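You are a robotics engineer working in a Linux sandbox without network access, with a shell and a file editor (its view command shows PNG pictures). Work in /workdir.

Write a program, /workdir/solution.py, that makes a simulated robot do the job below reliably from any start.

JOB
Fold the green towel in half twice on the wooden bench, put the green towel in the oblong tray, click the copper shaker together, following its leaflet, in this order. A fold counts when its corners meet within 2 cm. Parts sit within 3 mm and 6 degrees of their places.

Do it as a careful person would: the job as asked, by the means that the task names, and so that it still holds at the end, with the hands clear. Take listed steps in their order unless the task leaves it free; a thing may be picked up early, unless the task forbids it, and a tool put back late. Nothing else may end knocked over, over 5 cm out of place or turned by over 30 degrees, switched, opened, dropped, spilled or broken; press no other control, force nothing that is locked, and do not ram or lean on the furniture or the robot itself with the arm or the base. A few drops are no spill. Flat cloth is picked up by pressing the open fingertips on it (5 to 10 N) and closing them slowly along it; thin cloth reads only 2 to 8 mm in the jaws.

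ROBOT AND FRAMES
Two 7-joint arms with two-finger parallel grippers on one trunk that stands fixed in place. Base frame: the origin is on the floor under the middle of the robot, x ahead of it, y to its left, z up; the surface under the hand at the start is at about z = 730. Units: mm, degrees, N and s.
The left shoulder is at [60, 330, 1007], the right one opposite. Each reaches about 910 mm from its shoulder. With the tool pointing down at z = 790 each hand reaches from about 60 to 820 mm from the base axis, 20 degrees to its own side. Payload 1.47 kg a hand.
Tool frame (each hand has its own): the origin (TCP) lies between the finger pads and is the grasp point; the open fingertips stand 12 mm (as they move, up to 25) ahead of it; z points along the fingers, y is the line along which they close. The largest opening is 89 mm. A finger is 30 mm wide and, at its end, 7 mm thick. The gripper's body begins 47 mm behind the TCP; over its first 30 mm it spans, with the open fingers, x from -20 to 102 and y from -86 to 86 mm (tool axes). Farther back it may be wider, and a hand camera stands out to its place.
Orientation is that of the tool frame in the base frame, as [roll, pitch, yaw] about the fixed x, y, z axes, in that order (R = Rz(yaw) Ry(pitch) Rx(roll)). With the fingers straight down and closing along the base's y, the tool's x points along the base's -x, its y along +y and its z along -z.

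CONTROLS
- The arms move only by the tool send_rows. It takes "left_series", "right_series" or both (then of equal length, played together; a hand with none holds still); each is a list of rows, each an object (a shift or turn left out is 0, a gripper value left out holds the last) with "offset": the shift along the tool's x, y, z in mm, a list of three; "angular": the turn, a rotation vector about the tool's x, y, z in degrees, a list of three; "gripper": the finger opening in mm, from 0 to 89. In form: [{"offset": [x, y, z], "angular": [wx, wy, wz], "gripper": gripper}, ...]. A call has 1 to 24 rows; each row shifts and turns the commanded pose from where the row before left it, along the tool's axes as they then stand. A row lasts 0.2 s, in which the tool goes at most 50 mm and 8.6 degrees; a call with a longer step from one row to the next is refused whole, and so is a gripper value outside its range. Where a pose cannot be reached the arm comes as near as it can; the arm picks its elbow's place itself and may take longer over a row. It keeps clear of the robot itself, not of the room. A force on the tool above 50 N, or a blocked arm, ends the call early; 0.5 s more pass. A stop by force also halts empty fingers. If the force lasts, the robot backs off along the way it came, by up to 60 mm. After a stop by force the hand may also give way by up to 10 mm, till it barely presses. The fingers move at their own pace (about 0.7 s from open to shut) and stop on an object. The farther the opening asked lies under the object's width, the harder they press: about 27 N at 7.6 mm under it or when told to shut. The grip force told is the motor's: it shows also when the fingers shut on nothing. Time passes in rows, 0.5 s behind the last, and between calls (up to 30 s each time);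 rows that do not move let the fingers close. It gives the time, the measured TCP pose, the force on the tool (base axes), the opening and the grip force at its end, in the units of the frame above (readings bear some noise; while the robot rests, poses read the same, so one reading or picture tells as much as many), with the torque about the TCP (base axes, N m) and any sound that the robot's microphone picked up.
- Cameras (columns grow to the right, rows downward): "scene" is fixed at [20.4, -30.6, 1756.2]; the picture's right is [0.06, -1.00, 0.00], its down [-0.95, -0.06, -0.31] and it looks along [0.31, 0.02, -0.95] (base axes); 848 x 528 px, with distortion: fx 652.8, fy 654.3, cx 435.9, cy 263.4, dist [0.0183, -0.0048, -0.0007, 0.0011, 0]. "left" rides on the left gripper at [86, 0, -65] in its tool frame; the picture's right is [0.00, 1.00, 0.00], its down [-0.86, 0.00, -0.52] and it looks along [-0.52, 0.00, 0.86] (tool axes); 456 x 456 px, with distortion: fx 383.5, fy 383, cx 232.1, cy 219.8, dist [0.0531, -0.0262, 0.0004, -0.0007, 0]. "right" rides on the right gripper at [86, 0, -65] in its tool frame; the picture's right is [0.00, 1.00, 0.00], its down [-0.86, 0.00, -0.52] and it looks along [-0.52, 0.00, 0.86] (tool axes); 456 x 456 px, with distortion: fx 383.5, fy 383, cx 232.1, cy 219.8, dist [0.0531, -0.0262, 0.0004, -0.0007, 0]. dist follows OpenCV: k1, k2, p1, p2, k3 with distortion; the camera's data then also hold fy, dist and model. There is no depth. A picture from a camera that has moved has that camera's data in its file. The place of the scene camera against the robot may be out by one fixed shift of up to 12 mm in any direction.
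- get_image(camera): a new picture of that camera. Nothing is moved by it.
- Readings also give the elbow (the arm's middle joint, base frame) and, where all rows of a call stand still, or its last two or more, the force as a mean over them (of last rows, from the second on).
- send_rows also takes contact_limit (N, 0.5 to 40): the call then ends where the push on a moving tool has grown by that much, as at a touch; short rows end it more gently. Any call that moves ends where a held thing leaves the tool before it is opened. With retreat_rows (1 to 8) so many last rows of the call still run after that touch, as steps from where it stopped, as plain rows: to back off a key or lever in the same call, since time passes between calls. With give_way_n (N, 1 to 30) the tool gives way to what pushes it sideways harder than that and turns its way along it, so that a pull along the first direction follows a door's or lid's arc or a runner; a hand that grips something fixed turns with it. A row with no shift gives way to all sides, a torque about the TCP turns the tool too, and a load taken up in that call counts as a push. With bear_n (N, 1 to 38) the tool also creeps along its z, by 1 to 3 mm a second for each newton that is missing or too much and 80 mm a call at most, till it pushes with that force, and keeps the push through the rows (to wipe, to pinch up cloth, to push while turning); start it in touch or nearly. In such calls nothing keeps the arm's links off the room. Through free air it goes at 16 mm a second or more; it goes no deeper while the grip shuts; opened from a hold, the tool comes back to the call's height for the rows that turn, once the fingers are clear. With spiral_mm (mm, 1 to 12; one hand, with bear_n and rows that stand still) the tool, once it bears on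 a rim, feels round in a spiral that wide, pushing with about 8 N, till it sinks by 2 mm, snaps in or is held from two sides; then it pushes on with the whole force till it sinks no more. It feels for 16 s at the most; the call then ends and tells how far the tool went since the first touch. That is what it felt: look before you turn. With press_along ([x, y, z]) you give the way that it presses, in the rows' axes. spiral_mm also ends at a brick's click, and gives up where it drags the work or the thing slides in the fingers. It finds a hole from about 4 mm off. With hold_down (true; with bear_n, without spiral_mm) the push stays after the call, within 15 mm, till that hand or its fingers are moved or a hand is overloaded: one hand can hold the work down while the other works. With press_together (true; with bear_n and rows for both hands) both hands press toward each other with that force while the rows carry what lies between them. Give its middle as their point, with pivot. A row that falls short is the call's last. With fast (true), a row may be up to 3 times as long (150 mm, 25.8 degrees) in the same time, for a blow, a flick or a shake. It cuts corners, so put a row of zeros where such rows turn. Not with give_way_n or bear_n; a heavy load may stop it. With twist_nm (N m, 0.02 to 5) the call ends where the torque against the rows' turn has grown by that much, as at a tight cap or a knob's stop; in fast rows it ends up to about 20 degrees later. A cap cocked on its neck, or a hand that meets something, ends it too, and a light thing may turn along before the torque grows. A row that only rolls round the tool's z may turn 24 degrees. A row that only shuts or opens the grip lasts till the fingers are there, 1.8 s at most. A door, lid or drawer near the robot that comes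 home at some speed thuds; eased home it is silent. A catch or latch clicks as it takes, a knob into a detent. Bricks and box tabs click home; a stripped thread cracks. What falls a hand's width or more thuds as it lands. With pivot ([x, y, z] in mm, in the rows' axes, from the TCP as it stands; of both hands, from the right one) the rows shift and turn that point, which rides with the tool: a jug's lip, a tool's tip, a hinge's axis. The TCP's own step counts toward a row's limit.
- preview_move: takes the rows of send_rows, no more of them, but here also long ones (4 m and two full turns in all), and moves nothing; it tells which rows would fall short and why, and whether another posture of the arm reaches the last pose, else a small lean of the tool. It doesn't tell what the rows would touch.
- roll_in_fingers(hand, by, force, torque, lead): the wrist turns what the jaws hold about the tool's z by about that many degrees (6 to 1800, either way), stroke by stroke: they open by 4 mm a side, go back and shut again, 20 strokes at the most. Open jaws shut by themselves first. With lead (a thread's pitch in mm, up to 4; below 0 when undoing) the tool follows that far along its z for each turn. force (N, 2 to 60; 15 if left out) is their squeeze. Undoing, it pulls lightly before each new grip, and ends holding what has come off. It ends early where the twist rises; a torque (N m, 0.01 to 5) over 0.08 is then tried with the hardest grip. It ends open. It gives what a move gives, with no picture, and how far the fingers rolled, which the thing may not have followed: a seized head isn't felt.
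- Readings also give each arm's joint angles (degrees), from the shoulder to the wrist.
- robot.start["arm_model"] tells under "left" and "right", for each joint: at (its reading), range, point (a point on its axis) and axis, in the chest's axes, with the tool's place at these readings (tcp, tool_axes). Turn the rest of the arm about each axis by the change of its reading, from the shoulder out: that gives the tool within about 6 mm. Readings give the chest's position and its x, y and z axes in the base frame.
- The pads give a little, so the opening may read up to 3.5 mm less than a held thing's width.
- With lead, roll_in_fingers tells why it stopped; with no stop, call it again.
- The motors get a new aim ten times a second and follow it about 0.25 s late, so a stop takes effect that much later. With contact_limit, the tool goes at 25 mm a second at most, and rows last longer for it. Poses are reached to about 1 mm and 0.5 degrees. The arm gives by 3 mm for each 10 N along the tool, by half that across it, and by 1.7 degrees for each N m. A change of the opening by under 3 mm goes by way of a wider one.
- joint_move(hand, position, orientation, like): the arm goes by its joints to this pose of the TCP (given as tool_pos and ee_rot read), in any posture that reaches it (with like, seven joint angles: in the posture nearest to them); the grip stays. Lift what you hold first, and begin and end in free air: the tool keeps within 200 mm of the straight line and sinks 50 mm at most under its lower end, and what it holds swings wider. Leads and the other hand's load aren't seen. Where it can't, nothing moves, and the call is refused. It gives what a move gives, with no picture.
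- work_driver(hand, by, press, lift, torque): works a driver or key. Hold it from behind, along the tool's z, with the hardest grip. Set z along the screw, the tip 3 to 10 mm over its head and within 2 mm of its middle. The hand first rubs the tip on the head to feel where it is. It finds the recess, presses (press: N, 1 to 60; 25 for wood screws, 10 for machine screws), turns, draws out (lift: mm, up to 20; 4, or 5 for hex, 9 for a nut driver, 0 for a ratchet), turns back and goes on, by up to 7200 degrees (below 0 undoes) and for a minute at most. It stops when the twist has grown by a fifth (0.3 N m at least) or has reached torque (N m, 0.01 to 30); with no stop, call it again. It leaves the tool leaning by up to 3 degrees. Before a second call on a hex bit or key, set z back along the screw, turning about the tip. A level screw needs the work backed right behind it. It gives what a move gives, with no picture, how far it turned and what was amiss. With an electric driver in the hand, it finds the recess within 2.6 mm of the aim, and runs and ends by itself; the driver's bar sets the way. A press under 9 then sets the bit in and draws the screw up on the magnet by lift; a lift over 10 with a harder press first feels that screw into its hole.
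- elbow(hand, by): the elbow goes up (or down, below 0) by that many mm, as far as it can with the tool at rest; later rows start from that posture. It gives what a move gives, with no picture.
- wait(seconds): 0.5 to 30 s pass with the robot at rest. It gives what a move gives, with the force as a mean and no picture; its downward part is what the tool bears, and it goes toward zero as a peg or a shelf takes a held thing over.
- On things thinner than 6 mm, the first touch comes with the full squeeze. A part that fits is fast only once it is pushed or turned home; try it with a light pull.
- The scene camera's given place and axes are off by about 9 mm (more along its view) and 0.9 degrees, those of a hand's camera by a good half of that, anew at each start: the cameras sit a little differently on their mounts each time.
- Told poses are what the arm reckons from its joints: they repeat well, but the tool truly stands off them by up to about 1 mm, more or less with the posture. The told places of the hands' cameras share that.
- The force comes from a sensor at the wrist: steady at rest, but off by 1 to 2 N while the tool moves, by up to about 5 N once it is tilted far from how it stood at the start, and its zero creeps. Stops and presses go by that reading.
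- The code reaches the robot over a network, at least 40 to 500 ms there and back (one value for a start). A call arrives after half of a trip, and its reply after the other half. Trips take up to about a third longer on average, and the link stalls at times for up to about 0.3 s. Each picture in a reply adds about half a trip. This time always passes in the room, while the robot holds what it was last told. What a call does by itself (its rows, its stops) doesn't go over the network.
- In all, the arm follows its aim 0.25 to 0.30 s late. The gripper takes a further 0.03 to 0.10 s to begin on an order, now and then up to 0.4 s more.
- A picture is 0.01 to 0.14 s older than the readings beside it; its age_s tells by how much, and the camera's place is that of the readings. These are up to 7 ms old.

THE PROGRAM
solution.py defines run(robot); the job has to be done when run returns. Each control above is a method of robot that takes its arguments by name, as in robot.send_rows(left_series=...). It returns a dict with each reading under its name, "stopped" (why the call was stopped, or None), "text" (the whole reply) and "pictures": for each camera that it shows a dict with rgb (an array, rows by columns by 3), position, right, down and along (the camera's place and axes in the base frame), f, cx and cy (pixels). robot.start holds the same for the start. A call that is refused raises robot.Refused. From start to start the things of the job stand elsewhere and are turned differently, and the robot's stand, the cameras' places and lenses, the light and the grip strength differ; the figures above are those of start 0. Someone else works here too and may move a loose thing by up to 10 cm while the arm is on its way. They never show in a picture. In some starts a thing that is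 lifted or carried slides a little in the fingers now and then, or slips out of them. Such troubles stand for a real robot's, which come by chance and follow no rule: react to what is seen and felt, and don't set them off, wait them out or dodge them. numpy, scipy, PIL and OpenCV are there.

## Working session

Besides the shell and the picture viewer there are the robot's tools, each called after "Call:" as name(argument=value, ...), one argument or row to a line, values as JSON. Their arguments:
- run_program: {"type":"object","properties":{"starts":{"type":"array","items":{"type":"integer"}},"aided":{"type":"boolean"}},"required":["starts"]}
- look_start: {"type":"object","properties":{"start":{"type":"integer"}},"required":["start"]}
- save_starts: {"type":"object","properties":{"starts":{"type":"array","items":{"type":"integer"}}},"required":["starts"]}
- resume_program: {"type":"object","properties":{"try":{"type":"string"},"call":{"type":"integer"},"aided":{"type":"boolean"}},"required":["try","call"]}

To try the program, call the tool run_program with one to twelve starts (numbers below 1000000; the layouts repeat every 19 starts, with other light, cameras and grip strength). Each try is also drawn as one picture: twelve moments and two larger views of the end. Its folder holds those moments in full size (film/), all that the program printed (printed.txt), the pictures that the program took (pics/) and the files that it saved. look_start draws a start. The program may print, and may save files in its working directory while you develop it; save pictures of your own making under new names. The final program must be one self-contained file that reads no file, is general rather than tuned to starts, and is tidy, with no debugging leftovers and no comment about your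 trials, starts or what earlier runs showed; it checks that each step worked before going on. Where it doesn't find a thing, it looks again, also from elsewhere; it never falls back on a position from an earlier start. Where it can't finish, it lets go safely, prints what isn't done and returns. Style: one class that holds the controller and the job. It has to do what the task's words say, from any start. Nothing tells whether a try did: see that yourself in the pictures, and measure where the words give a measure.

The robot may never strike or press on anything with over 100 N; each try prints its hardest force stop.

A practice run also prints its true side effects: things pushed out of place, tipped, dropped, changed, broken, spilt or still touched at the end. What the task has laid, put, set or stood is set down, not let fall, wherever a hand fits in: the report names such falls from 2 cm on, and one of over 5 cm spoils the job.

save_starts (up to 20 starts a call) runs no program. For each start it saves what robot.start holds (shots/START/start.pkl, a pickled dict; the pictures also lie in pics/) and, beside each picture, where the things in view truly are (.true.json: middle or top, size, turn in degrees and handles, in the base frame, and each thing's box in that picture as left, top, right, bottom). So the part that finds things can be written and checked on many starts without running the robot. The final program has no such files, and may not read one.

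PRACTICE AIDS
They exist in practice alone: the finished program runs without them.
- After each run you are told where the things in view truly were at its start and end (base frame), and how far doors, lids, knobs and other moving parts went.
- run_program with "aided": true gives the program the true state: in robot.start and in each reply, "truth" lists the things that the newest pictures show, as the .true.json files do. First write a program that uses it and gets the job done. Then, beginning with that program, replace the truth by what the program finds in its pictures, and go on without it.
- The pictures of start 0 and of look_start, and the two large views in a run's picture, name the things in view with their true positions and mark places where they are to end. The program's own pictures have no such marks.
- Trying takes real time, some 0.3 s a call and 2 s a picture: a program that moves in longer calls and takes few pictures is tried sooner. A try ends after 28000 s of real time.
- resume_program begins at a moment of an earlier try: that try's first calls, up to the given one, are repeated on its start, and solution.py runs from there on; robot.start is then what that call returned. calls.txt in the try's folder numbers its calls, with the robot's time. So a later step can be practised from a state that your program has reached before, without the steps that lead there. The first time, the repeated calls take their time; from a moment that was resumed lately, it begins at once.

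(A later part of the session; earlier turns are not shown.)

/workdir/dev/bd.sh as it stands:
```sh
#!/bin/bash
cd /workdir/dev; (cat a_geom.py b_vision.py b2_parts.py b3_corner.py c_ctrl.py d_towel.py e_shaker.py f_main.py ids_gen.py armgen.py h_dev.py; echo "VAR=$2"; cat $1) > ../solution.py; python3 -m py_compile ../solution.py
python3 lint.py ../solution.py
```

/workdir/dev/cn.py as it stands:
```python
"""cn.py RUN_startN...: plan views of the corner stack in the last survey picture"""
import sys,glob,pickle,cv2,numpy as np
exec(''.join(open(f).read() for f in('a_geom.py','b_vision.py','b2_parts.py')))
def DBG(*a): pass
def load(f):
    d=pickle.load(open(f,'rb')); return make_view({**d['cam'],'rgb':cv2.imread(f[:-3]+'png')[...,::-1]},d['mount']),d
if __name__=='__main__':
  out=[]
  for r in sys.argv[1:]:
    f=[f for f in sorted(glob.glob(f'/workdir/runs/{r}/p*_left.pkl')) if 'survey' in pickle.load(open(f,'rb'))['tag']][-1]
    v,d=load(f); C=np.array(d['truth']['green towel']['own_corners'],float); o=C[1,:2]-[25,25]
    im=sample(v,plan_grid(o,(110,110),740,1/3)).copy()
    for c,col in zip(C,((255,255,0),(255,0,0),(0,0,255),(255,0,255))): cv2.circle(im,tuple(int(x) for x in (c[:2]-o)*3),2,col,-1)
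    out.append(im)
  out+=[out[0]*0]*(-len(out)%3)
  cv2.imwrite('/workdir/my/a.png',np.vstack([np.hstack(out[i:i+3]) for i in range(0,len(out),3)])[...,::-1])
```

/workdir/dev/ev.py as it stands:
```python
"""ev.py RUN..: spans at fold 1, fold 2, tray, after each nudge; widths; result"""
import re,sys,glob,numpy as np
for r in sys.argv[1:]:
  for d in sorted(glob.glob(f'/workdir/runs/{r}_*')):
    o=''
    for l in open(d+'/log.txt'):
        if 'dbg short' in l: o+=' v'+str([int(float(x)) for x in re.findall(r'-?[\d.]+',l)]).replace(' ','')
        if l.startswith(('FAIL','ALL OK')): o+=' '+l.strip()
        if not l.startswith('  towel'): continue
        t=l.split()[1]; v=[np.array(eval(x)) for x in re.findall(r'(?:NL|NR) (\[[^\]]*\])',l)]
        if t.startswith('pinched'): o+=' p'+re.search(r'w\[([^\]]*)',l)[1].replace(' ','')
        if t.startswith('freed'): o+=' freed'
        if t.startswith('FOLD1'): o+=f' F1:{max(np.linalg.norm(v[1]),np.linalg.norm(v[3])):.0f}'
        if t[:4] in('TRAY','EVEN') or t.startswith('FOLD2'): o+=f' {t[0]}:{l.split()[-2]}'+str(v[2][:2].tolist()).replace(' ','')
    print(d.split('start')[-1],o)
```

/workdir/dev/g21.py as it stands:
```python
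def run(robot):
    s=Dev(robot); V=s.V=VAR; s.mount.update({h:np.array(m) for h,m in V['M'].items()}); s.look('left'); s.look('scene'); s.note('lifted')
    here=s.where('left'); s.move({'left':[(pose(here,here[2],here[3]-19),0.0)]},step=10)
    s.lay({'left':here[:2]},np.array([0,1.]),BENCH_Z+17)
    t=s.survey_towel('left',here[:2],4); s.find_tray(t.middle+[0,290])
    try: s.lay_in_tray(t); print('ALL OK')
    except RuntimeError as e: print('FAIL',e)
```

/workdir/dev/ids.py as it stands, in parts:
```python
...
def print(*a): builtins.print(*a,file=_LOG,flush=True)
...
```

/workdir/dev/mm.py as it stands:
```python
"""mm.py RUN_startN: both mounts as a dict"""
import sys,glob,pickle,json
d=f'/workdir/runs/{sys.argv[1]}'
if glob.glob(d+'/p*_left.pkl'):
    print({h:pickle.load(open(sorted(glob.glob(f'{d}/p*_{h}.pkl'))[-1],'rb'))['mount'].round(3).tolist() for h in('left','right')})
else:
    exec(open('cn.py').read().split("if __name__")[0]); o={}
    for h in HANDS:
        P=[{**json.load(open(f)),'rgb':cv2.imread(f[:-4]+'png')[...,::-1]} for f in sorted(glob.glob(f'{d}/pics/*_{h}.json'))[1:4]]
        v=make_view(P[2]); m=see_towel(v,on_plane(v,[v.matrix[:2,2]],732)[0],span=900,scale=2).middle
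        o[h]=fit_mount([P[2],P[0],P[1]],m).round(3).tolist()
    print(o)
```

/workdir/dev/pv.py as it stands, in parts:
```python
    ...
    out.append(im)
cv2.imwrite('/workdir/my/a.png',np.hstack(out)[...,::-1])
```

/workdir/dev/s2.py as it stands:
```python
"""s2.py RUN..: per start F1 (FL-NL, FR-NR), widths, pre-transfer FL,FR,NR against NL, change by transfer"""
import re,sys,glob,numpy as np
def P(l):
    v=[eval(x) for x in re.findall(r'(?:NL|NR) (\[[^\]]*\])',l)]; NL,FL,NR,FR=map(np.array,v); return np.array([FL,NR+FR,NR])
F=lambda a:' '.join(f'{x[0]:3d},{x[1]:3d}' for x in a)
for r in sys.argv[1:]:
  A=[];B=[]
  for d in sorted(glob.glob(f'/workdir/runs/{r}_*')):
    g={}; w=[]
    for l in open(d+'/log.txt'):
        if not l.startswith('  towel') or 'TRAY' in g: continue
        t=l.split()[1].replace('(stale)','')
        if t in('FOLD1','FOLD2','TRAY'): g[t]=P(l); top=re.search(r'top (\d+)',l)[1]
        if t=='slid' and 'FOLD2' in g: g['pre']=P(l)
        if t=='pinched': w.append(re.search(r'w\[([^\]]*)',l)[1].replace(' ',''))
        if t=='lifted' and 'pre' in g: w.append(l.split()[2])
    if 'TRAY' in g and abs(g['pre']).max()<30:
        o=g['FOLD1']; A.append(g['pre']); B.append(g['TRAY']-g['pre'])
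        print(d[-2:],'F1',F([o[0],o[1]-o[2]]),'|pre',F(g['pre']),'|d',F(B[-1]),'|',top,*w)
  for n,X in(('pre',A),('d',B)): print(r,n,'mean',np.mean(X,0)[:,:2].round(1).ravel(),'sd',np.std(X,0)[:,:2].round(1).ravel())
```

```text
truly, at the end (base frame, mm): green towel middle [475.0, 468.0, 745.0], its own corners [[385.0, 402.0, 736.0], [388.0, 404.0, 735.0], [400.0, 393.0, 744.0], [370.0, 401.0, 737.0]], 23% lying open; wooden bench top [599.0, -151.0, 730.0], turned 90.0 degrees; tray top [474.0, 460.0, 734.0], turned -91.0 degrees; shaker boot middle [495.0, -143.0, 739.0], turned -98.0 degrees; shaker tin middle [571.0, -295.0, 774.0], turned -179.0 degrees; strainer middle [394.0, -156.0, 737.0], turned -144.0 degrees; shaker dome middle [632.0, -202.0, 751.0], turned 68.0 degrees; shaker cap middle [486.0, -279.0, 739.0], turned -117.0 degrees; blue box right side middle [363.0, -516.0, 731.0], turned to 0.0 degrees (shut 90.0, open 0.0); blue box right front ear middle [363.0, -404.0, 731.0], turned to -0.0 degrees (shut 90.0, open 0.0); blue box right back ear middle [363.0, -626.0, 731.0], turned to 0.0 degrees (shut 90.0, open 0.0); oblong tray middle [474.0, 460.0, 740.0], turned -91.0 degrees; blue box middle [478.0, -516.0, 731.0], turned -180.0 degrees; blue box front wall middle [478.0, -405.0, 731.0], turned to -0.0 degrees (shut 90.0, open 0.0); blue box wall top middle [478.0, -378.0, 731.0], turned to -0.0 degrees (shut 90.0, open 0.0); blue box inner wall middle [478.0, -351.0, 731.0], turned to 0.0 degrees (shut 90.0, open 0.0)
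truly, parts that move: blue box inner wall turns from 90 (shut) to 0 (open) degrees: 0 at the start, 0 to 0 on the way, 0 at the end; blue box wall top turns from 90 (shut) to 0 (open) degrees: -0 at the start, -0 to -0 on the way, -0 at the end; blue box front wall turns from 90 (shut) to 0 (open) degrees: -0 at the start, -0 to -0 on the way, -0 at the end; blue box left front ear turns from 90 (shut) to 0 (open) degrees: -0 at the start, -0 to -0 on the way, -0 at the end; blue box right front ear turns from 90 (shut) to 0 (open) degrees: -0 at the start, -0 to -0 on the way, -0 at the end; blue box left side turns from 90 (shut) to 0 (open) degrees: 0 at the start, 0 to 0 on the way, 0 at the end; blue box right side turns from 90 (shut) to 0 (open) degrees: 0 at the start, 0 to 0 on the way, 0 at the end; blue box right back ear turns from 90 (shut) to 0 (open) degrees: 0 at the start, 0 to 0 on the way, 0 at the end

start 86: the program ran to its end; ended at 355 s after 150 calls; force stops 0; side effects: none; picture: runs/094_start86/film.png
truly, at the start (base frame, mm): green towel middle [451.0, 96.0, 731.0], its own corners [[603.0, 313.0, 731.0], [307.0, 310.0, 734.0], [302.0, -111.0, 731.0], [602.0, -110.0, 732.0]], 100% lying open; wooden bench top [549.0, -201.0, 730.0], turned 90.0 degrees; tray top [432.0, 408.0, 734.0], turned -91.0 degrees; shaker boot middle [479.0, -192.0, 739.0], turned -111.0 degrees; shaker tin middle [436.0, -315.0, 774.0], turned -77.0 degrees; strainer middle [346.0, -190.0, 737.0], turned 67.0 degrees; shaker dome middle [568.0, -259.0, 751.0], turned -180.0 degrees; shaker cap middle [281.0, -282.0, 739.0], turned -101.0 degrees; oblong tray middle [432.0, 408.0, 740.0], turned -91.0 degrees; blue box inner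 wall middle [428.0, -401.0, 731.0], turned to 0.0 degrees (shut 90.0, open 0.0); blue box wall top middle [428.0, -428.0, 731.0], turned to -0.0 degrees (shut 90.0, open 0.0); blue box front wall middle [428.0, -455.0, 731.0], turned to -0.0 degrees (shut 90.0, open 0.0); shaker leaflet middle [752.0, -120.0, 863.0], turned -90.0 degrees; blue box right front ear middle [313.0, -454.0, 731.0], turned to -0.0 degrees (shut 90.0, open 0.0); brandy middle [612.0, -380.0, 739.0], turned -90.0 degrees; blue box left front ear middle [544.0, -454.0, 731.0], turned to -0.0 degrees (shut 90.0, open 0.0)
truly, at the end (base frame, mm): green towel middle [435.0, 443.0, 743.0], its own corners [[333.0, 391.0, 737.0], [342.0, 391.0, 735.0], [340.0, 374.0, 743.0], [334.0, 376.0, 735.0]], 24% lying open; wooden bench top [549.0, -201.0, 730.0], turned 90.0 degrees; tray top [436.0, 433.0, 734.0], turned -90.0 degrees; shaker boot middle [479.0, -192.0, 739.0], turned -111.0 degrees; shaker tin middle [436.0, -315.0, 774.0], turned -77.0 degrees; strainer middle [346.0, -190.0, 737.0], turned 67.0 degrees; shaker dome middle [568.0, -259.0, 751.0], turned -180.0 degrees; shaker cap middle [281.0, -282.0, 739.0], turned -101.0 degrees; blue box right front ear middle [313.0, -454.0, 731.0], turned to -0.0 degrees (shut 90.0, open 0.0); blue box right side middle [313.0, -566.0, 731.0], turned to 0.0 degrees (shut 90.0, open 0.0); blue box front wall middle [428.0, -455.0, 731.0], turned to -0.0 degrees (shut 90.0, open 0.0); oblong tray middle [436.0, 433.0, 740.0], turned -90.0 degrees; blue box wall top middle [428.0, -428.0, 731.0], turned to -0.0 degrees (shut 90.0, open 0.0); blue box inner wall middle [428.0, -401.0, 731.0], turned to 0.0 degrees (shut 90.0, open 0.0); ring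 handle middle [405.0, 630.0, 760.0], turned 90.0 degrees; blue box middle [428.0, -566.0, 731.0], turned -180.0 degrees
truly, parts that move: blue box inner wall turns from 90 (shut) to 0 (open) degrees: 0 at the start, 0 to 0 on the way, 0 at the end; blue box wall top turns from 90 (shut) to 0 (open) degrees: -0 at the start, -0 to -0 on the way, -0 at the end; blue box front wall turns from 90 (shut) to 0 (open) degrees: -0 at the start, -0 to -0 on the way, -0 at the end; blue box right front ear turns from 90 (shut) to 0 (open) degrees: -0 at the start, -0 to -0 on the way, -0 at the end; blue box left front ear turns from 90 (shut) to 0 (open) degrees: -0 at the start, -0 to -0 on the way, -0 at the end; blue box right side turns from 90 (shut) to 0 (open) degrees: 0 at the start, 0 to 0 on the way, 0 at the end; blue box right back ear turns from 90 (shut) to 0 (open) degrees: 0 at the start, 0 to 0 on the way, 0 at the end; blue box back wall turns from 90 (shut) to 0 (open) degrees: -0 at the start, -0 to -0 on the way, -0 at the end

start 88: the program ran to its end; ended at 261 s after 126 calls; force stops 0; side effects: none; picture: runs/094_start88/film.png
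truly, at the start (base frame, mm): green towel middle [628.0, -33.0, 731.0], its own corners [[782.0, 183.0, 731.0], [483.0, 182.0, 731.0], [481.0, -240.0, 731.0], [780.0, -237.0, 737.0]], 100% lying open; wooden bench top [699.0, -301.0, 730.0], turned 90.0 degrees; tray top [627.0, 312.0, 734.0], turned -92.0 degrees; shaker boot middle [593.0, -330.0, 739.0], turned -48.0 degrees; shaker tin middle [471.0, -272.0, 774.0], turned -22.0 degrees; strainer middle [492.0, -374.0, 737.0], turned 16.0 degrees; shaker dome middle [708.0, -354.0, 751.0], turned 151.0 degrees; shaker cap middle [629.0, -421.0, 739.0], turned -102.0 degrees; blue box inner wall middle [578.0, -501.0, 731.0], turned to 0.0 degrees (shut 90.0, open 0.0); blue box right front ear middle [463.0, -554.0, 731.0], turned to -0.0 degrees (shut 90.0, open 0.0); blue box wall top middle [578.0, -528.0, 731.0], turned to -0.0 degrees (shut 90.0, open 0.0); blue box front wall middle [578.0, -555.0, 731.0], turned to -0.0 degrees (shut 90.0, open 0.0)
truly, at the end (base frame, mm): green towel middle [628.0, 315.0, 740.0], its own corners [[533.0, 246.0, 737.0], [534.0, 247.0, 735.0], [540.0, 238.0, 743.0], [527.0, 240.0, 739.0]], 26% lying open; wooden bench top [699.0, -301.0, 730.0], turned 90.0 degrees; tray top [627.0, 312.0, 734.0], turned -92.0 degrees; shaker boot middle [593.0, -330.0, 739.0], turned -48.0 degrees; shaker tin middle [471.0, -272.0, 774.0], turned -22.0 degrees; strainer middle [492.0, -374.0, 737.0], turned 16.0 degrees; shaker dome middle [708.0, -354.0, 751.0], turned 151.0 degrees; shaker cap middle [629.0, -421.0, 739.0], turned -102.0 degrees; blue box right front ear middle [463.0, -554.0, 731.0], turned to -0.0 degrees (shut 90.0, open 0.0); ring handle middle [555.0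, 530.0, 760.0], turned 90.0 degrees; blue box right side middle [463.0, -666.0, 731.0], turned to 0.0 degrees (shut 90.0, open 0.0); blue box inner wall middle [578.0, -501.0, 731.0], turned to 0.0 degrees (shut 90.0, open 0.0); blue box wall top middle [578.0, -528.0, 731.0], turned to -0.0 degrees (shut 90.0, open 0.0); blue box front wall middle [578.0, -555.0, 731.0], turned to -0.0 degrees (shut 90.0, open 0.0)
truly, parts that move: blue box inner wall turns from 90 (shut) to 0 (open) degrees: 0 at the start, 0 to 0 on the way, 0 at the end; blue box right front ear turns from 90 (shut) to 0 (open) degrees: -0 at the start, -0 to -0 on the way, -0 at the end; blue box wall top turns from 90 (shut) to 0 (open) degrees: -0 at the start, -0 to -0 on the way, -0 at the end; blue box front wall turns from 90 (shut) to 0 (open) degrees: -0 at the start, -0 to -0 on the way, -0 at the end; blue box right side turns from 90 (shut) to 0 (open) degrees: 0 at the start, 0 to 0 on the way, 0 at the end; blue box left front ear turns from 90 (shut) to 0 (open) degrees: -0 at the start, -0 to -0 on the way, -0 at the end
```

```bash
cd /workdir/dev; python3 ev.py 094; python3 s2.py 094 | cut -c1-130; python3 f1a.py 094; python3 f2a.py 094
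```

```text
72  p2.9,2.9 F1:9 p7.6 F:13[-11,-1] p11.5 T:9[3,0] v[-5,-9] ALL OK
73  p3.0,3.0 F1:11 p4.8 F:14[-8,-4] p9.6 T:12[8,-5] v[-7,-5] ALL OK
74  p2.9,2.9 F1:12 p6.5 F:13[-3,-2] p11.7 T:10[3,-3] v[-6,-10] ALL OK
75  p2.9,2.9 F1:10 p7.7 F:11[4,8] p9.0 T:9[-5,-2] v[-1,-6] ALL OK
76  p2.7,2.7 F1:12 p7.6 F:17[-14,-3] p7.2 T:10[3,-5] v[-7,-6] ALL OK
77  p2.8,2.8 F1:8 p5.2 F:19[-14,-9] p7.5 T:14[10,-3] v[-7,-7] ALL OK
78  p2.7,2.7 F1:12 p9.9 p4.8 F:34[-31,2] p6.8 T:30[-7,-25] v[-8,-2] ALL OK
79  p2.8,2.8 F1:7 p5.3 F:17[-12,0] p6.4 T:16[-1,-7] v[-12,-8] ALL OK
82  p2.7,2.7 F1:13 p7.1 F:14[-7,-1] p6.3 T:11[1,-7] v[-6,-6] ALL OK
83  p2.8,2.8 F1:8 p4.5 F:31[-17,-9] p7.3 T:32[12,-11] v[-27,0] FAIL the towel's corners no longer meet
86  freed p2.8,2.8 F1:14 p6.8 F:23[-21,-3] p8.0 T:19[-2,-17] v[-7,-6] ALL OK
88  p2.7,2.7 F1:11 p6.6 F:22[-21,-5] p7.4 T:14[6,-9] v[-12,-4] ALL OK
72 F1  -6, -1  -1,  5 |pre   1, -7  -3,-12   2,-11 |d  -4,  7  -2,  9   1, 11 | 767 2.9,2.9 7.6 11.5 w11.5
73 F1  -5, -3  -6,  7 |pre   3, -5  -1,-11   5, -7 |d  -3,  4   1,  5   3,  2 | 773 3.0,3.0 4.8 9.6 w9.2
74 F1  -4,  1  -6,  8 |pre  -2, -5  -5, -8   2, -3 |d   0, -1   0,  1   1,  0 | 771 2.9,2.9 6.5 11.7 w11.7
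75 F1  -3,  2  -3,  9 |pre  -2, -3  -5, -6  -8,  3 |d  -2,  0  -1,  0   3, -5 | 773 2.9,2.9 7.7 9.0 w7.0
76 F1 -10, -5  -3,  5 |pre   4,-10  -3,-15   3,-14 |d  -2,  7  -2,  9   0,  9 | 767 2.7,2.7 7.6 7.2 w6.8
77 F1  -6, -2  -1,  5 |pre   1, -6   1,-14   9,-14 |d  -3,  7   1, 10   1, 11 | 782 2.8,2.8 5.2 7.5 w7.5
79 F1  -3, -1   1,  5 |pre   1, -4 -15, -7  -1,-12 |d  -1,  2   1,  0   0,  5 | 794 2.8,2.8 5.3 6.4 w4.4
82 F1  -5,  2  -7,  9 |pre  -2, -5  -5,-12   2, -7 |d   0,  0   1,  3  -1,  0 | 780 2.7,2.7 7.1 6.3 w6.1
83 F1  -7,  0  -1,  6 |pre   0, -7 -16, -3  11,-17 |d  -3,  5  -2,  0   1,  6 | 787 2.8,2.8 4.5 7.3 w5.3
86 F1  -6,  0   5,  4 |pre  -1,-10  -4,-18   3,-22 |d  -8, 10  -4,  3  -5,  5 | 783 2.8,2.8 6.8 8.0 w5.2
88 F1 -10, -3  -2,  3 |pre   2,-10  -8,-19   4,-22 |d  -3,  9   1, 12   2, 13 | 769 2.7,2.7 6.6 7.4 w5.9
094 pre mean [  0.5  -6.5  -5.8 -11.4   2.9 -11.5] sd [2.  2.4 5.1 4.8 4.7 7.3]
094 d mean [-2.6  4.5 -0.5  4.7  0.5  5.2] sd [2.1 3.7 1.7 4.3 2.1 5.3]
094 72  34   6 -19  30   0  -3  39  -6 |  35   5 -16  39   0   2  38  -1
094 73  33   7 -17  28   0  -2  35  -5 |  34   5 -15  38   0  -0  44  -6
094 74  34   6 -15  31   0   2  33  -4 |  35   6 -13  39   0   0  45  -6
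094 75  33   7 -19  33   0   2  34  -3 |  35   4 -17  40   0  -4  47  -3
094 76  33   7 -13  29   0  -1  40 -10 |  33   5 -12  37   0   3  37  -3
094 77  36   5 -19  32   0  -0  38  -6 |  33   7 -16  38   0   2  37  -1
094 78  36   6 -15  27   0   3  35 -11 |  35   4 -13  36   0   1  40  -4
094 79  33   5 -17  32   0  -1  36  -3 |  33   5 -15  40   0   2  37   1
094 82  35   5 -12  30   0   1  34  -5 |  35   5 -13  37   0   2  42  -7
094 83  36   5 -18  28  -0   1  34  -7 |  36   3 -17  39   0   1  39  -1
094 88  37   5 -18  26   0  -0  37 -10 |  35   5 -16  38   0   2  38  -2
depth, near moved: pinch, peel; hold; near moved: down, after; flap; err
[ 34.4   5.8 -16.5  29.8  -0.    0.2  35.9  -6.4  34.4   4.9 -14.8  38.2   0.    1.   40.3  -3.1]
[1.5 0.8 2.3 2.1 0.  1.7 2.2 2.7 1.1 1.  1.7 1.2 0.  1.8 3.5 2.4]
094 72 l  -1   5 |  38  30  -2  27  32 |  -1   4   1 |  66  56   4 -11 -12 7.6
094 73 l  -6   7 |  45  29   7  32  37 |  -4   1   3 |  63  53   3  -8 -12 4.8
094 74 r  -6   8 |  47  27   6  31  37 |  -2   4   7 |  62  58   6  -3  -8 6.5
094 75 l  -4   9 |  41  26   1  36  33 |   8   6  -5 |  69  65   3   3  -6 7.7
094 76 l  -3   5 |  40  30   1  28  34 |  -3   3   6 |  60  49   3 -14 -15 7.6
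094 77 l  -1   5 |  39  32   9  32  39 |  -9  -2   1 |  69  57   6 -14 -15 5.2
094 78 l  -4   6 |  51  36  -4  33  44 |   1  12   7 |  78  53   4 -31 -31 9.9 4.8
094 79 r   1   5 |  47  29  -2  27  41 |  -0  14   7 |  73  60   3 -12  -9 5.3
094 82 l  -7   9 |  42  25   3  27  33 |  -1   5   4 |  61  56   3  -7 -13 7.1
094 83 l  -2   6 |  45  26   3  19  46 | -10  17   6 |  67  58   4 -16  -4 4.5
094 88 r  -2   3 |  43  31   4  31  43 |  -5   7  11 |  66  48   6 -21 -20 6.6
F1 x y | depth hold NLmoved flapNR flapFR | NR FR excess | lane laneDown NLmoved NR FR
[ -3.1   6.1  43.5  29.3   2.4  29.3  38.1  -2.4   6.4   4.4  66.7  55.8   4.1 -12.2 -13.2]
[2.4 1.7 3.7 3.1 3.8 4.2 4.8 4.8 5.4 4.  5.2 4.7 1.3 8.7 7.2]
```

```bash
cd /workdir/dev; for s in 83 79 78; do awk '/towel FOLD1/{f=1} f' ../runs/094_start$s/log.txt | grep "  towel\|PIC.*survey" | sed -n '1,/FOLD2/p' | cut -c1-105; grep -A6 "towel FOLD2" ../runs/094_start$s/log.txt | grep PIC; done
```

```text
  towel FOLD1 NL [381, 355, 731] FL-NL [-7, 0, 3] NR-NL [-38, -419, 0] FR-NR [-1, 6, 5] top 745 open 0.52
#46 PIC p015_left view_from_above<survey_towel
  towel slid ((0.0, -15.0), (0.0, -15.0)) NL [382, 341, 731] FL-NL [-7, 0, 3] NR-NL [-38, -419, 0] FR-NR 
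#57 PIC p016_left view_from_above<survey_towel
  towel pinched w[4.5] NL [381, 336, 731] FL-NL [-7, 0, 3] NR-NL [-15, -412, 14] FR-NR [3, 9, 19] top 764
  towel lifted NL [381, 336, 731] FL-NL [-7, 0, 3] NR-NL [-21, -347, 73] FR-NR [14, 24, 27] top 831 open 
  towel down NL [382, 339, 731] FL-NL [-7, -1, 1] NR-NL [-5, -76, 24] FR-NR [22, 22, 35] top 790 open 0.2
  towel opened NL [382, 338, 731] FL-NL [-7, 0, 1] NR-NL [-14, -15, 19] FR-NR [18, 28, 4] top 773 open 0.
  towel FOLD2 NL [385, 339, 731] FL-NL [-7, 1, 0] NR-NL [-17, -9, 9] FR-NR [15, 26, -8] top 757 open 0.28
#83 PIC p019_left view_from_above<survey_towel
  towel FOLD1 NL [432, 151, 731] FL-NL [-3, -1, 6] NR-NL [-3, -421, 0] FR-NR [1, 5, 5] top 746 open 0.52 
#56 PIC p016_left view_from_above<survey_towel
#60 PIC p017_right view_from_above<survey_towel
  towel pinched w[5.3] NL [432, 147, 731] FL-NL [-3, -1, 6] NR-NL [15, -407, 3] FR-NR [1, 5, 5] top 750 o
  towel lifted NL [432, 147, 731] FL-NL [-3, -1, 6] NR-NL [7, -339, 65] FR-NR [1, 4, 4] top 812 open 0.41
  towel down NL [432, 148, 731] FL-NL [-4, -1, 4] NR-NL [1, -58, 22] FR-NR [0, 5, 5] top 770 open 0.26 sp
  towel opened NL [432, 148, 731] FL-NL [-4, -1, 1] NR-NL [-11, 0, 8] FR-NR [3, 15, -5] top 754 open 0.29
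  towel FOLD2 NL [435, 145, 731] FL-NL [-4, -1, 1] NR-NL [-12, 0, 7] FR-NR [3, 14, -4] top 752 open 0.29 
#88 PIC p020_left view_from_above<survey_towel
  towel FOLD1 NL [337, 247, 731] FL-NL [-11, -2, 5] NR-NL [-11, -423, 0] FR-NR [-4, 6, 7] top 746 open 0.
#58 PIC p017_left view_from_above<survey_towel
  towel pinched w[9.9] NL [336, 243, 731] FL-NL [-10, -2, 5] NR-NL [10, -414, 9] FR-NR [3, 8, 26] top 770
  towel down NL [336, 243, 731] FL-NL [-10, -2, 5] NR-NL [10, -411, 8] FR-NR [2, 8, 26] top 771 open 0.48
  towel opened NL [336, 243, 731] FL-NL [-10, -2, 5] NR-NL [-2, -418, 0] FR-NR [-4, 3, 10] top 749 open 0
#68 PIC p018_left view_from_above<survey_towel
  towel pinched w[4.8] NL [336, 243, 731] FL-NL [-10, -2, 5] NR-NL [16, -417, 0] FR-NR [0, 2, 22] top 759
  towel lifted NL [336, 243, 731] FL-NL [-10, -2, 5] NR-NL [35, -354, 45] FR-NR [-24, 8, 46] top 822 open
  towel down NL [337, 243, 731] FL-NL [-11, -1, 3] NR-NL [-7, -74, 7] FR-NR [0, -2, 25] top 780 open 0.26
  towel opened NL [337, 243, 731] FL-NL [-11, -1, 0] NR-NL [-30, 1, 7] FR-NR [0, 12, -6] top 763 open 0.2
  towel FOLD2 NL [340, 239, 731] FL-NL [-10, -1, 0] NR-NL [-31, 2, 2] FR-NR [0, 11, -2] top 751 open 0.3 
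#94 PIC p021_left view_from_above<survey_towel
```

```bash
cd /workdir/dev; cat > mo.py <<'E'
"""mo.py RUN_startN:pic..: raw pictures side by side"""
import sys,glob,cv2,numpy as np
a=[cv2.imread(glob.glob(f'/workdir/runs/{x.split(":")[0]}/p{int(x.split(":")[1]):03d}_*.png')[0]) for x in sys.argv[1:]]
n=3 if len(a)<=6 else 4; s=456 if n==3 else 330; a=[cv2.resize(i,(s,s),interpolation=cv2.INTER_AREA) for i in a]
for i,x in zip(a,sys.argv[1:]): cv2.putText(i,x,(4,16),0,0.5,(0,255,255),1)
a+=[a[0]*0]*(-len(a)%n); cv2.imwrite('/workdir/my/a.png',np.vstack([np.hstack(a[i:i+n]) for i in range(0,len(a),n)]))
E
python3 mo.py 094_start83:19 094_start79:20 094_start78:21 094_start83:16 094_start78:17 094_start78:18; sed -n 150,200p b_vision.py
```

```text
    mask = cv2.morphologyEx(((dyed | stripe) & (near > 0)).astype(np.uint8) | body, cv2.MORPH_CLOSE, disc(2))
    return largest_blob(cv2.morphologyEx(mask, cv2.MORPH_OPEN, disc(2)))


def see_towel(view, middle, z=CLOTH_Z, span=640, scale=1.0):
    """The towel's outline and axes around `middle`, or None. `sides`: the lengths of the left, right and near side."""
    origin = np.asarray(middle[:2], float) - span / 2
    mask = towel_mask(sample(view, plan_grid(origin, (span, span), z, scale)), scale)
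    if mask.mean() < 1 / 150:
        return None
    outline = cv2.findContours(mask, cv2.RETR_EXTERNAL, cv2.CHAIN_APPROX_NONE)[0][0][:, 0] * scale + origin
    centre, _, turn = cv2.minAreaRect(outline.astype(np.float32))
    towel = SimpleNamespace(
        view=view, outline=outline, middle=np.array(centre), ahead=direction(wrap(turn, 90)),
        whole=bool(in_view(view, project(view, at_height(outline, z))).all()))
    towel.left = across(towel.ahead)
    towel.left = unit(sum(side * corner(towel, end, side) for end in (1, -1) for side in (1, -1)))
    towel.ahead = -across(towel.left)
    towel.sides = np.array([distance(corner(towel, 1, side), corner(towel, -1, side)) for side in (1, -1)]
                           + [distance(corner(towel, -1, 1), corner(towel, -1, -1))])
    return towel


def corner(towel, end, side):
    """The far (end 1) or near (-1), left (side 1) or right (-1) corner of the outline."""
    return towel.outline[np.argmax(towel.outline @ (end * towel.ahead + side * towel.left))]


def edge_point(towel, point, outward):
    """`point` moved along `outward` onto the towel's edge, as wide as a finger sees it."""
    along, aside = (towel.outline - point) @ outward, (towel.outline - point) @ across(outward)
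    lanes = [along[np.abs(aside - lane) < 1.5] for lane in range(-15, 16, 3)]
    reaches = [lane.max() for lane in lanes if len(lane)]
    return point + outward * np.percentile(reaches or [0.0], 75)
```

View /workdir/my/a.png

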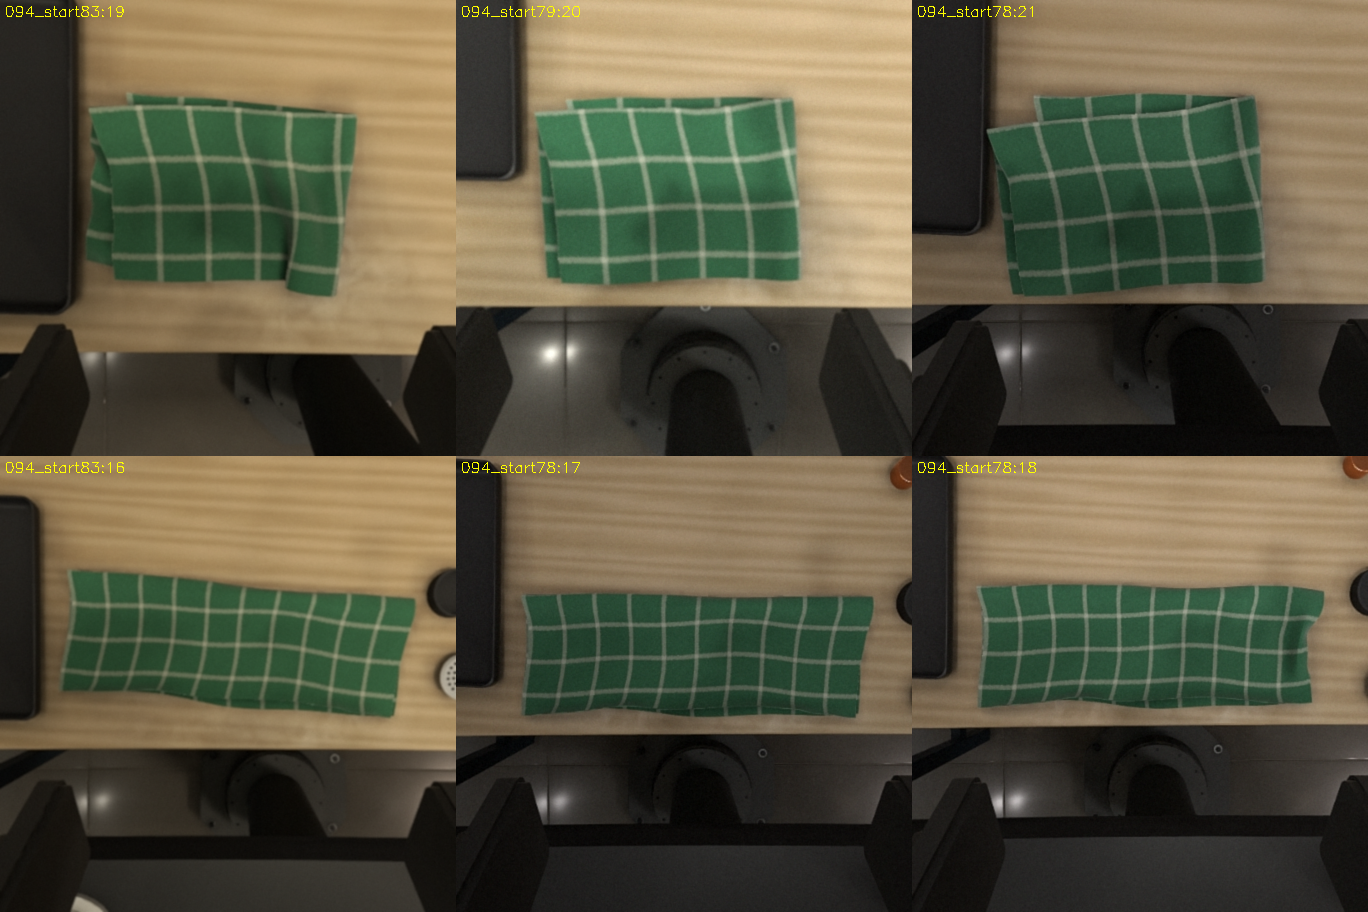

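```bash
cd /workdir/dev; a=""; for d in ../runs/094_*; do n=$(grep "PIC.*survey" $d/log.txt | tail -1 | sed 's/.*PIC p0*\([0-9]*\)_.*/\1/'); a="$a $(basename $d):$n"; done; python3 mo.py $a; python3 - <<'E'
import pickle
d=pickle.load(open('/workdir/runs/094_start79/p020_left.pkl','rb')); print(d['truth']['green towel'])
E
```

```text
{'name': 'green towel', 'centre': [502.0, 50.0, 734.0], 'corners': [[426.0, 159.0, 734.0], [428.0, -59.0, 745.0], [580.0, -50.0, 742.0], [567.0, 164.0, 742.0]], 'top_z': 752.0, 'own_corners': [[431.0, 144.0, 732.0], [435.0, 145.0, 731.0], [423.0, 145.0, 738.0], [426.0, 159.0, 734.0]], 'lies_open': 0.29}
```

View /workdir/my/a.png

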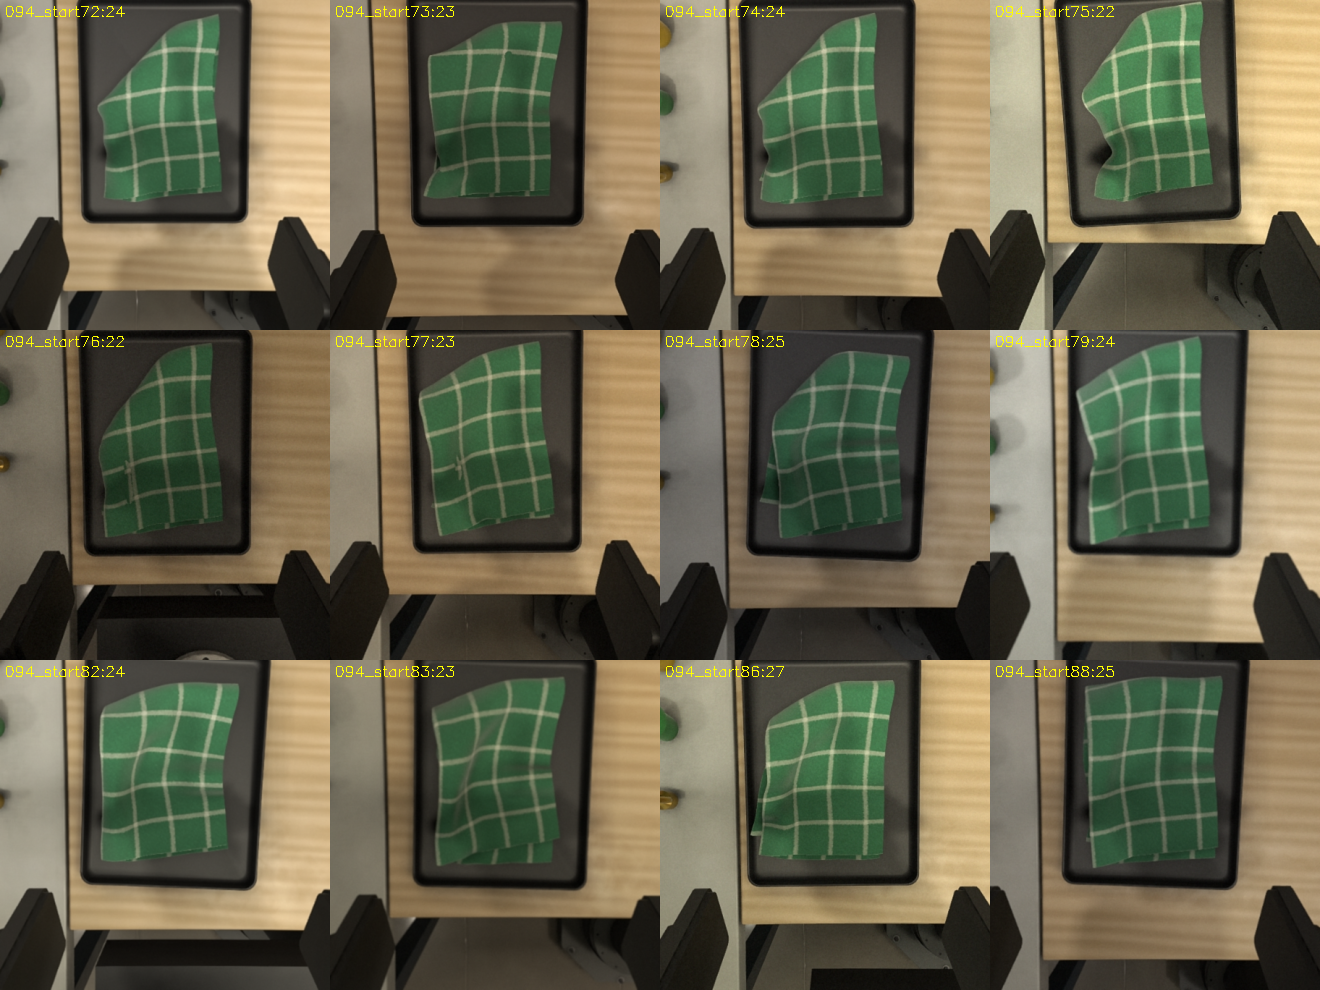

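```bash
cd /workdir/dev; python3 s2.py 087 | cut -c1-130; for r in 057 087 090 094; do echo -n "$r: "; for d in ../runs/${r}_*; do grep "towel TRAY" $d/log.txt | head -1 | sed "s/.*top \([0-9]*\) open \([0-9.]*\).*/${d##*start}:\1,\2 /" | tr -d '\n'; done; echo; done; ./bd.sh g21.py "dict(M=$(python3 mm.py 090_start69))"
```

```text
19 F1  -9,  1  -4,  6 |pre  -2, -9  -9,-12   4,-12 |d  -2,  9  -2,  9  -2,  9 | 773 4.1,2.7 9.7 7.6 6.8 w6.5
20 F1  -7, -1   1,  4 |pre   1, -7  -6, -3  -1, -1 |d  -3,  4  -2,  1   0,  5 | 769 3.2,3.6 4.8 8.0 w6.8
21 F1  -6,  1  -5,  8 |pre  -1, -5 -10, -2  -5,  2 |d  -5,  1  -3, -2  -4, -1 | 769 2.9,2.9 6.8 7.5 w7.3
22 F1  -8, -1   0,  4 |pre   1, -8 -10, -8  -2, -9 |d  -1,  4   1,  2   5,  6 | 775 4.5,3.5 6.4 11.2 w10.9
23 F1  -6,  1  -7,  9 |pre  -1, -6 -12, -1  -7,  4 |d  -4,  5  -4,  3  -3,  0 | 772 3.5,2.9 8.4 8.8 w5.3
24 F1  -9, -3   4,  2 |pre   3, -9  -5, -7   3,-10 |d  -6, 11  -5,  9  -3, 11 | 782 2.8,4.4 6.4 8.8 w4.4
25 F1 -13,  2 -12,  8 |pre  -2,-13 -11, -6  -4,  3 |d  -4, 10  28, 58  31, 68 | 776 2.9,2.9 7.6 11.2 w10.8
26 F1  -9, -7   8,  0 |pre   8, -9  -2, -1  10,-11 |d  -5,  6  -2,  3   2, -1 | 779 2.7,2.7 3.6 10.0 w5.3
30 F1  -7,  1  -2,  5 |pre  -1, -8 -11, -8  -2, -8 |d  -3, 10  -1,  8   1,  9 | 777 3.0,3.0 5.9 7.0 w7.0
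34 F1 -10, -6   4,  2 |pre   5,-11  -6, -6   6, -9 |d  -2, 12   0,  9   3, 15 | 778 2.8,2.8 3.6 8.7 w8.7
35 F1  -4,  4  -9, 12 |pre  -4, -5 -19, -3  -9,  3 |d  -2,  5  -1,  3  -8, 13 | 771 3.9,3.9 10.9 5.9 11.3 w5.5
37 F1  -9, -3   1,  3 |pre   3, -8  -9, -7   5, -9 |d  11, 15  11, 16  13, 16 | 781 2.8,2.8 3.1 3.6 12.3 w10.4
087 pre mean [ 0.8 -8.2 -9.2 -5.3 -0.2 -4.8] sd [3.3 2.2 4.1 3.2 5.5 6.1]
087 d mean [-2.2  7.7  1.7  9.9  2.9 12.5] sd [ 4.2  3.9  8.8 15.2  9.9 17.7]
057: 22:785,0.25 25:772,0.24 28:784,0.25 29:778,0.25 30:790,0.25 31:775,0.25 32:790,0.23 33:774,0.23 34:776,0.24 35:775,0.24 36:778,0.25 37:773,0.25 
087: 19:773,0.24 20:769,0.22 21:769,0.24 22:775,0.22 23:772,0.23 24:782,0.23 25:776,0.28 26:779,0.22 30:777,0.23 34:778,0.22 35:771,0.23 37:781,0.24 
090: 59:794,0.21 60:793,0.22 61:773,0.2 62:767,0.21 63:775,0.23 64:768,0.21 65:772,0.21 68:772,0.23 69:788,0.26 70:780,0.22 71:769,0.21 
094: 72:767,0.21 73:773,0.22 74:771,0.21 75:773,0.21 76:767,0.22 77:782,0.23 78:772,0.23 79:794,0.23 82:780,0.23 83:787,0.23 86:783,0.24 88:769,0.26 
```

Call:
resume_program(
  try="090_start69",
  call=113,
  aided=true,
)

```text
start 69: the program ran to its end; ended at 277 s after 22 calls; force stops 0; side effects: none; picture: runs/095_start69/film.png
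truly, at the start (base frame, mm): green towel middle [628.0, -33.0, 731.0], its own corners [[782.0, 183.0, 731.0], [483.0, 182.0, 731.0], [481.0, -240.0, 731.0], [780.0, -237.0, 737.0]], 100% lying open; wooden bench top [699.0, -301.0, 730.0], turned 90.0 degrees; tray top [627.0, 312.0, 734.0], turned -92.0 degrees; shaker boot middle [593.0, -330.0, 739.0], turned -48.0 degrees; shaker tin middle [471.0, -272.0, 774.0], turned -22.0 degrees; strainer middle [492.0, -374.0, 737.0], turned 16.0 degrees; shaker dome middle [708.0, -354.0, 751.0], turned 151.0 degrees; shaker cap middle [629.0, -421.0, 739.0], turned -102.0 degrees; blue box right front ear middle [463.0, -554.0, 731.0], turned to -0.0 degrees (shut 90.0, open 0.0); blue box inner wall middle [578.0, -501.0, 731.0], turned to 0.0 degrees (shut 90.0, open 0.0); blue box wall top middle [578.0, -528.0, 731.0], turned to -0.0 degrees (shut 90.0, open 0.0); oblong tray middle [627.0, 312.0, 740.0], turned -92.0 degrees; blue box front wall middle [578.0, -555.0, 731.0], turned to -0.0 degrees (shut 90.0, open 0.0); blue box right side middle [463.0, -666.0, 731.0], turned to 0.0 degrees (shut 90.0, open 0.0)
truly, at the end (base frame, mm): green towel middle [621.0, 23.0, 735.0], its own corners [[691.0, -77.0, 733.0], [687.0, -75.0, 731.0], [671.0, -84.0, 741.0], [682.0, -91.0, 732.0]], 27% lying open; wooden bench top [699.0, -301.0, 730.0], turned 90.0 degrees; shaker boot middle [593.0, -330.0, 739.0], turned -48.0 degrees; shaker tin middle [471.0, -272.0, 774.0], turned -22.0 degrees; strainer middle [492.0, -374.0, 737.0], turned 16.0 degrees; shaker dome middle [708.0, -354.0, 751.0], turned 151.0 degrees; shaker cap middle [629.0, -421.0, 739.0], turned -102.0 degrees; blue box right front ear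 middle [463.0, -554.0, 731.0], turned to -0.0 degrees (shut 90.0, open 0.0); oblong tray middle [627.0, 312.0, 740.0], turned -92.0 degrees; blue box right side middle [463.0, -666.0, 731.0], turned to 0.0 degrees (shut 90.0, open 0.0); shaker leaflet middle [875.0, -204.0, 863.0], turned -87.0 degrees; blue box inner wall middle [578.0, -501.0, 731.0], turned to 0.0 degrees (shut 90.0, open 0.0); blue box wall top middle [578.0, -528.0, 731.0], turned to -0.0 degrees (shut 90.0, open 0.0); blue box front wall middle [578.0, -555.0, 731.0], turned to -0.0 degrees (shut 90.0, open 0.0)
truly, parts that move: blue box right front ear turns from 90 (shut) to 0 (open) degrees: -0 at the start, -0 to -0 on the way, -0 at the end; blue box inner wall turns from 90 (shut) to 0 (open) degrees: 0 at the start, 0 to 0 on the way, 0 at the end; blue box wall top turns from 90 (shut) to 0 (open) degrees: -0 at the start, -0 to -0 on the way, -0 at the end; blue box front wall turns from 90 (shut) to 0 (open) degrees: -0 at the start, -0 to -0 on the way, -0 at the end; blue box right side turns from 90 (shut) to 0 (open) degrees: 0 at the start, 0 to 0 on the way, 0 at the end; blue box left front ear turns from 90 (shut) to 0 (open) degrees: -0 at the start, -0 to -0 on the way, -0 at the end
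```

```bash
cd /workdir/dev; grep "  towel" ../runs/095_*/log.txt | cut -c1-125; a="095_start69:1"; for d in ../runs/094_start{7*,82,83,88}; do n=$(grep "PIC.* lay_in_tray" $d/log.txt | head -1 | sed 's/.*PIC p0*\([0-9]*\)_.*/\1/'); a="$a $(basename $d):$n"; done; python3 mo.py $a
```

```text
  towel lifted NL [527, -54, 731] FL-NL [-2, -5, 2] NR-NL [-8, 14, 6] FR-NR [-7, -11, -6] top 821 open 0.24 span 20 20
  towel down NL [527, -55, 731] FL-NL [-1, -4, 2] NR-NL [-11, 15, 9] FR-NR [-4, -12, -8] top 791 open 0.25 span 23 21
  towel opened NL [528, -55, 731] FL-NL [-2, -5, 2] NR-NL [-12, 14, 9] FR-NR [-4, -11, -8] top 758 open 0.26 span 23 21
  towel slid ((2.0, 0.0)) NL [687, -75, 731] FL-NL [4, -2, 2] NR-NL [-16, -9, 10] FR-NR [11, -7, -9] top 752 open 0.27 span 2
```

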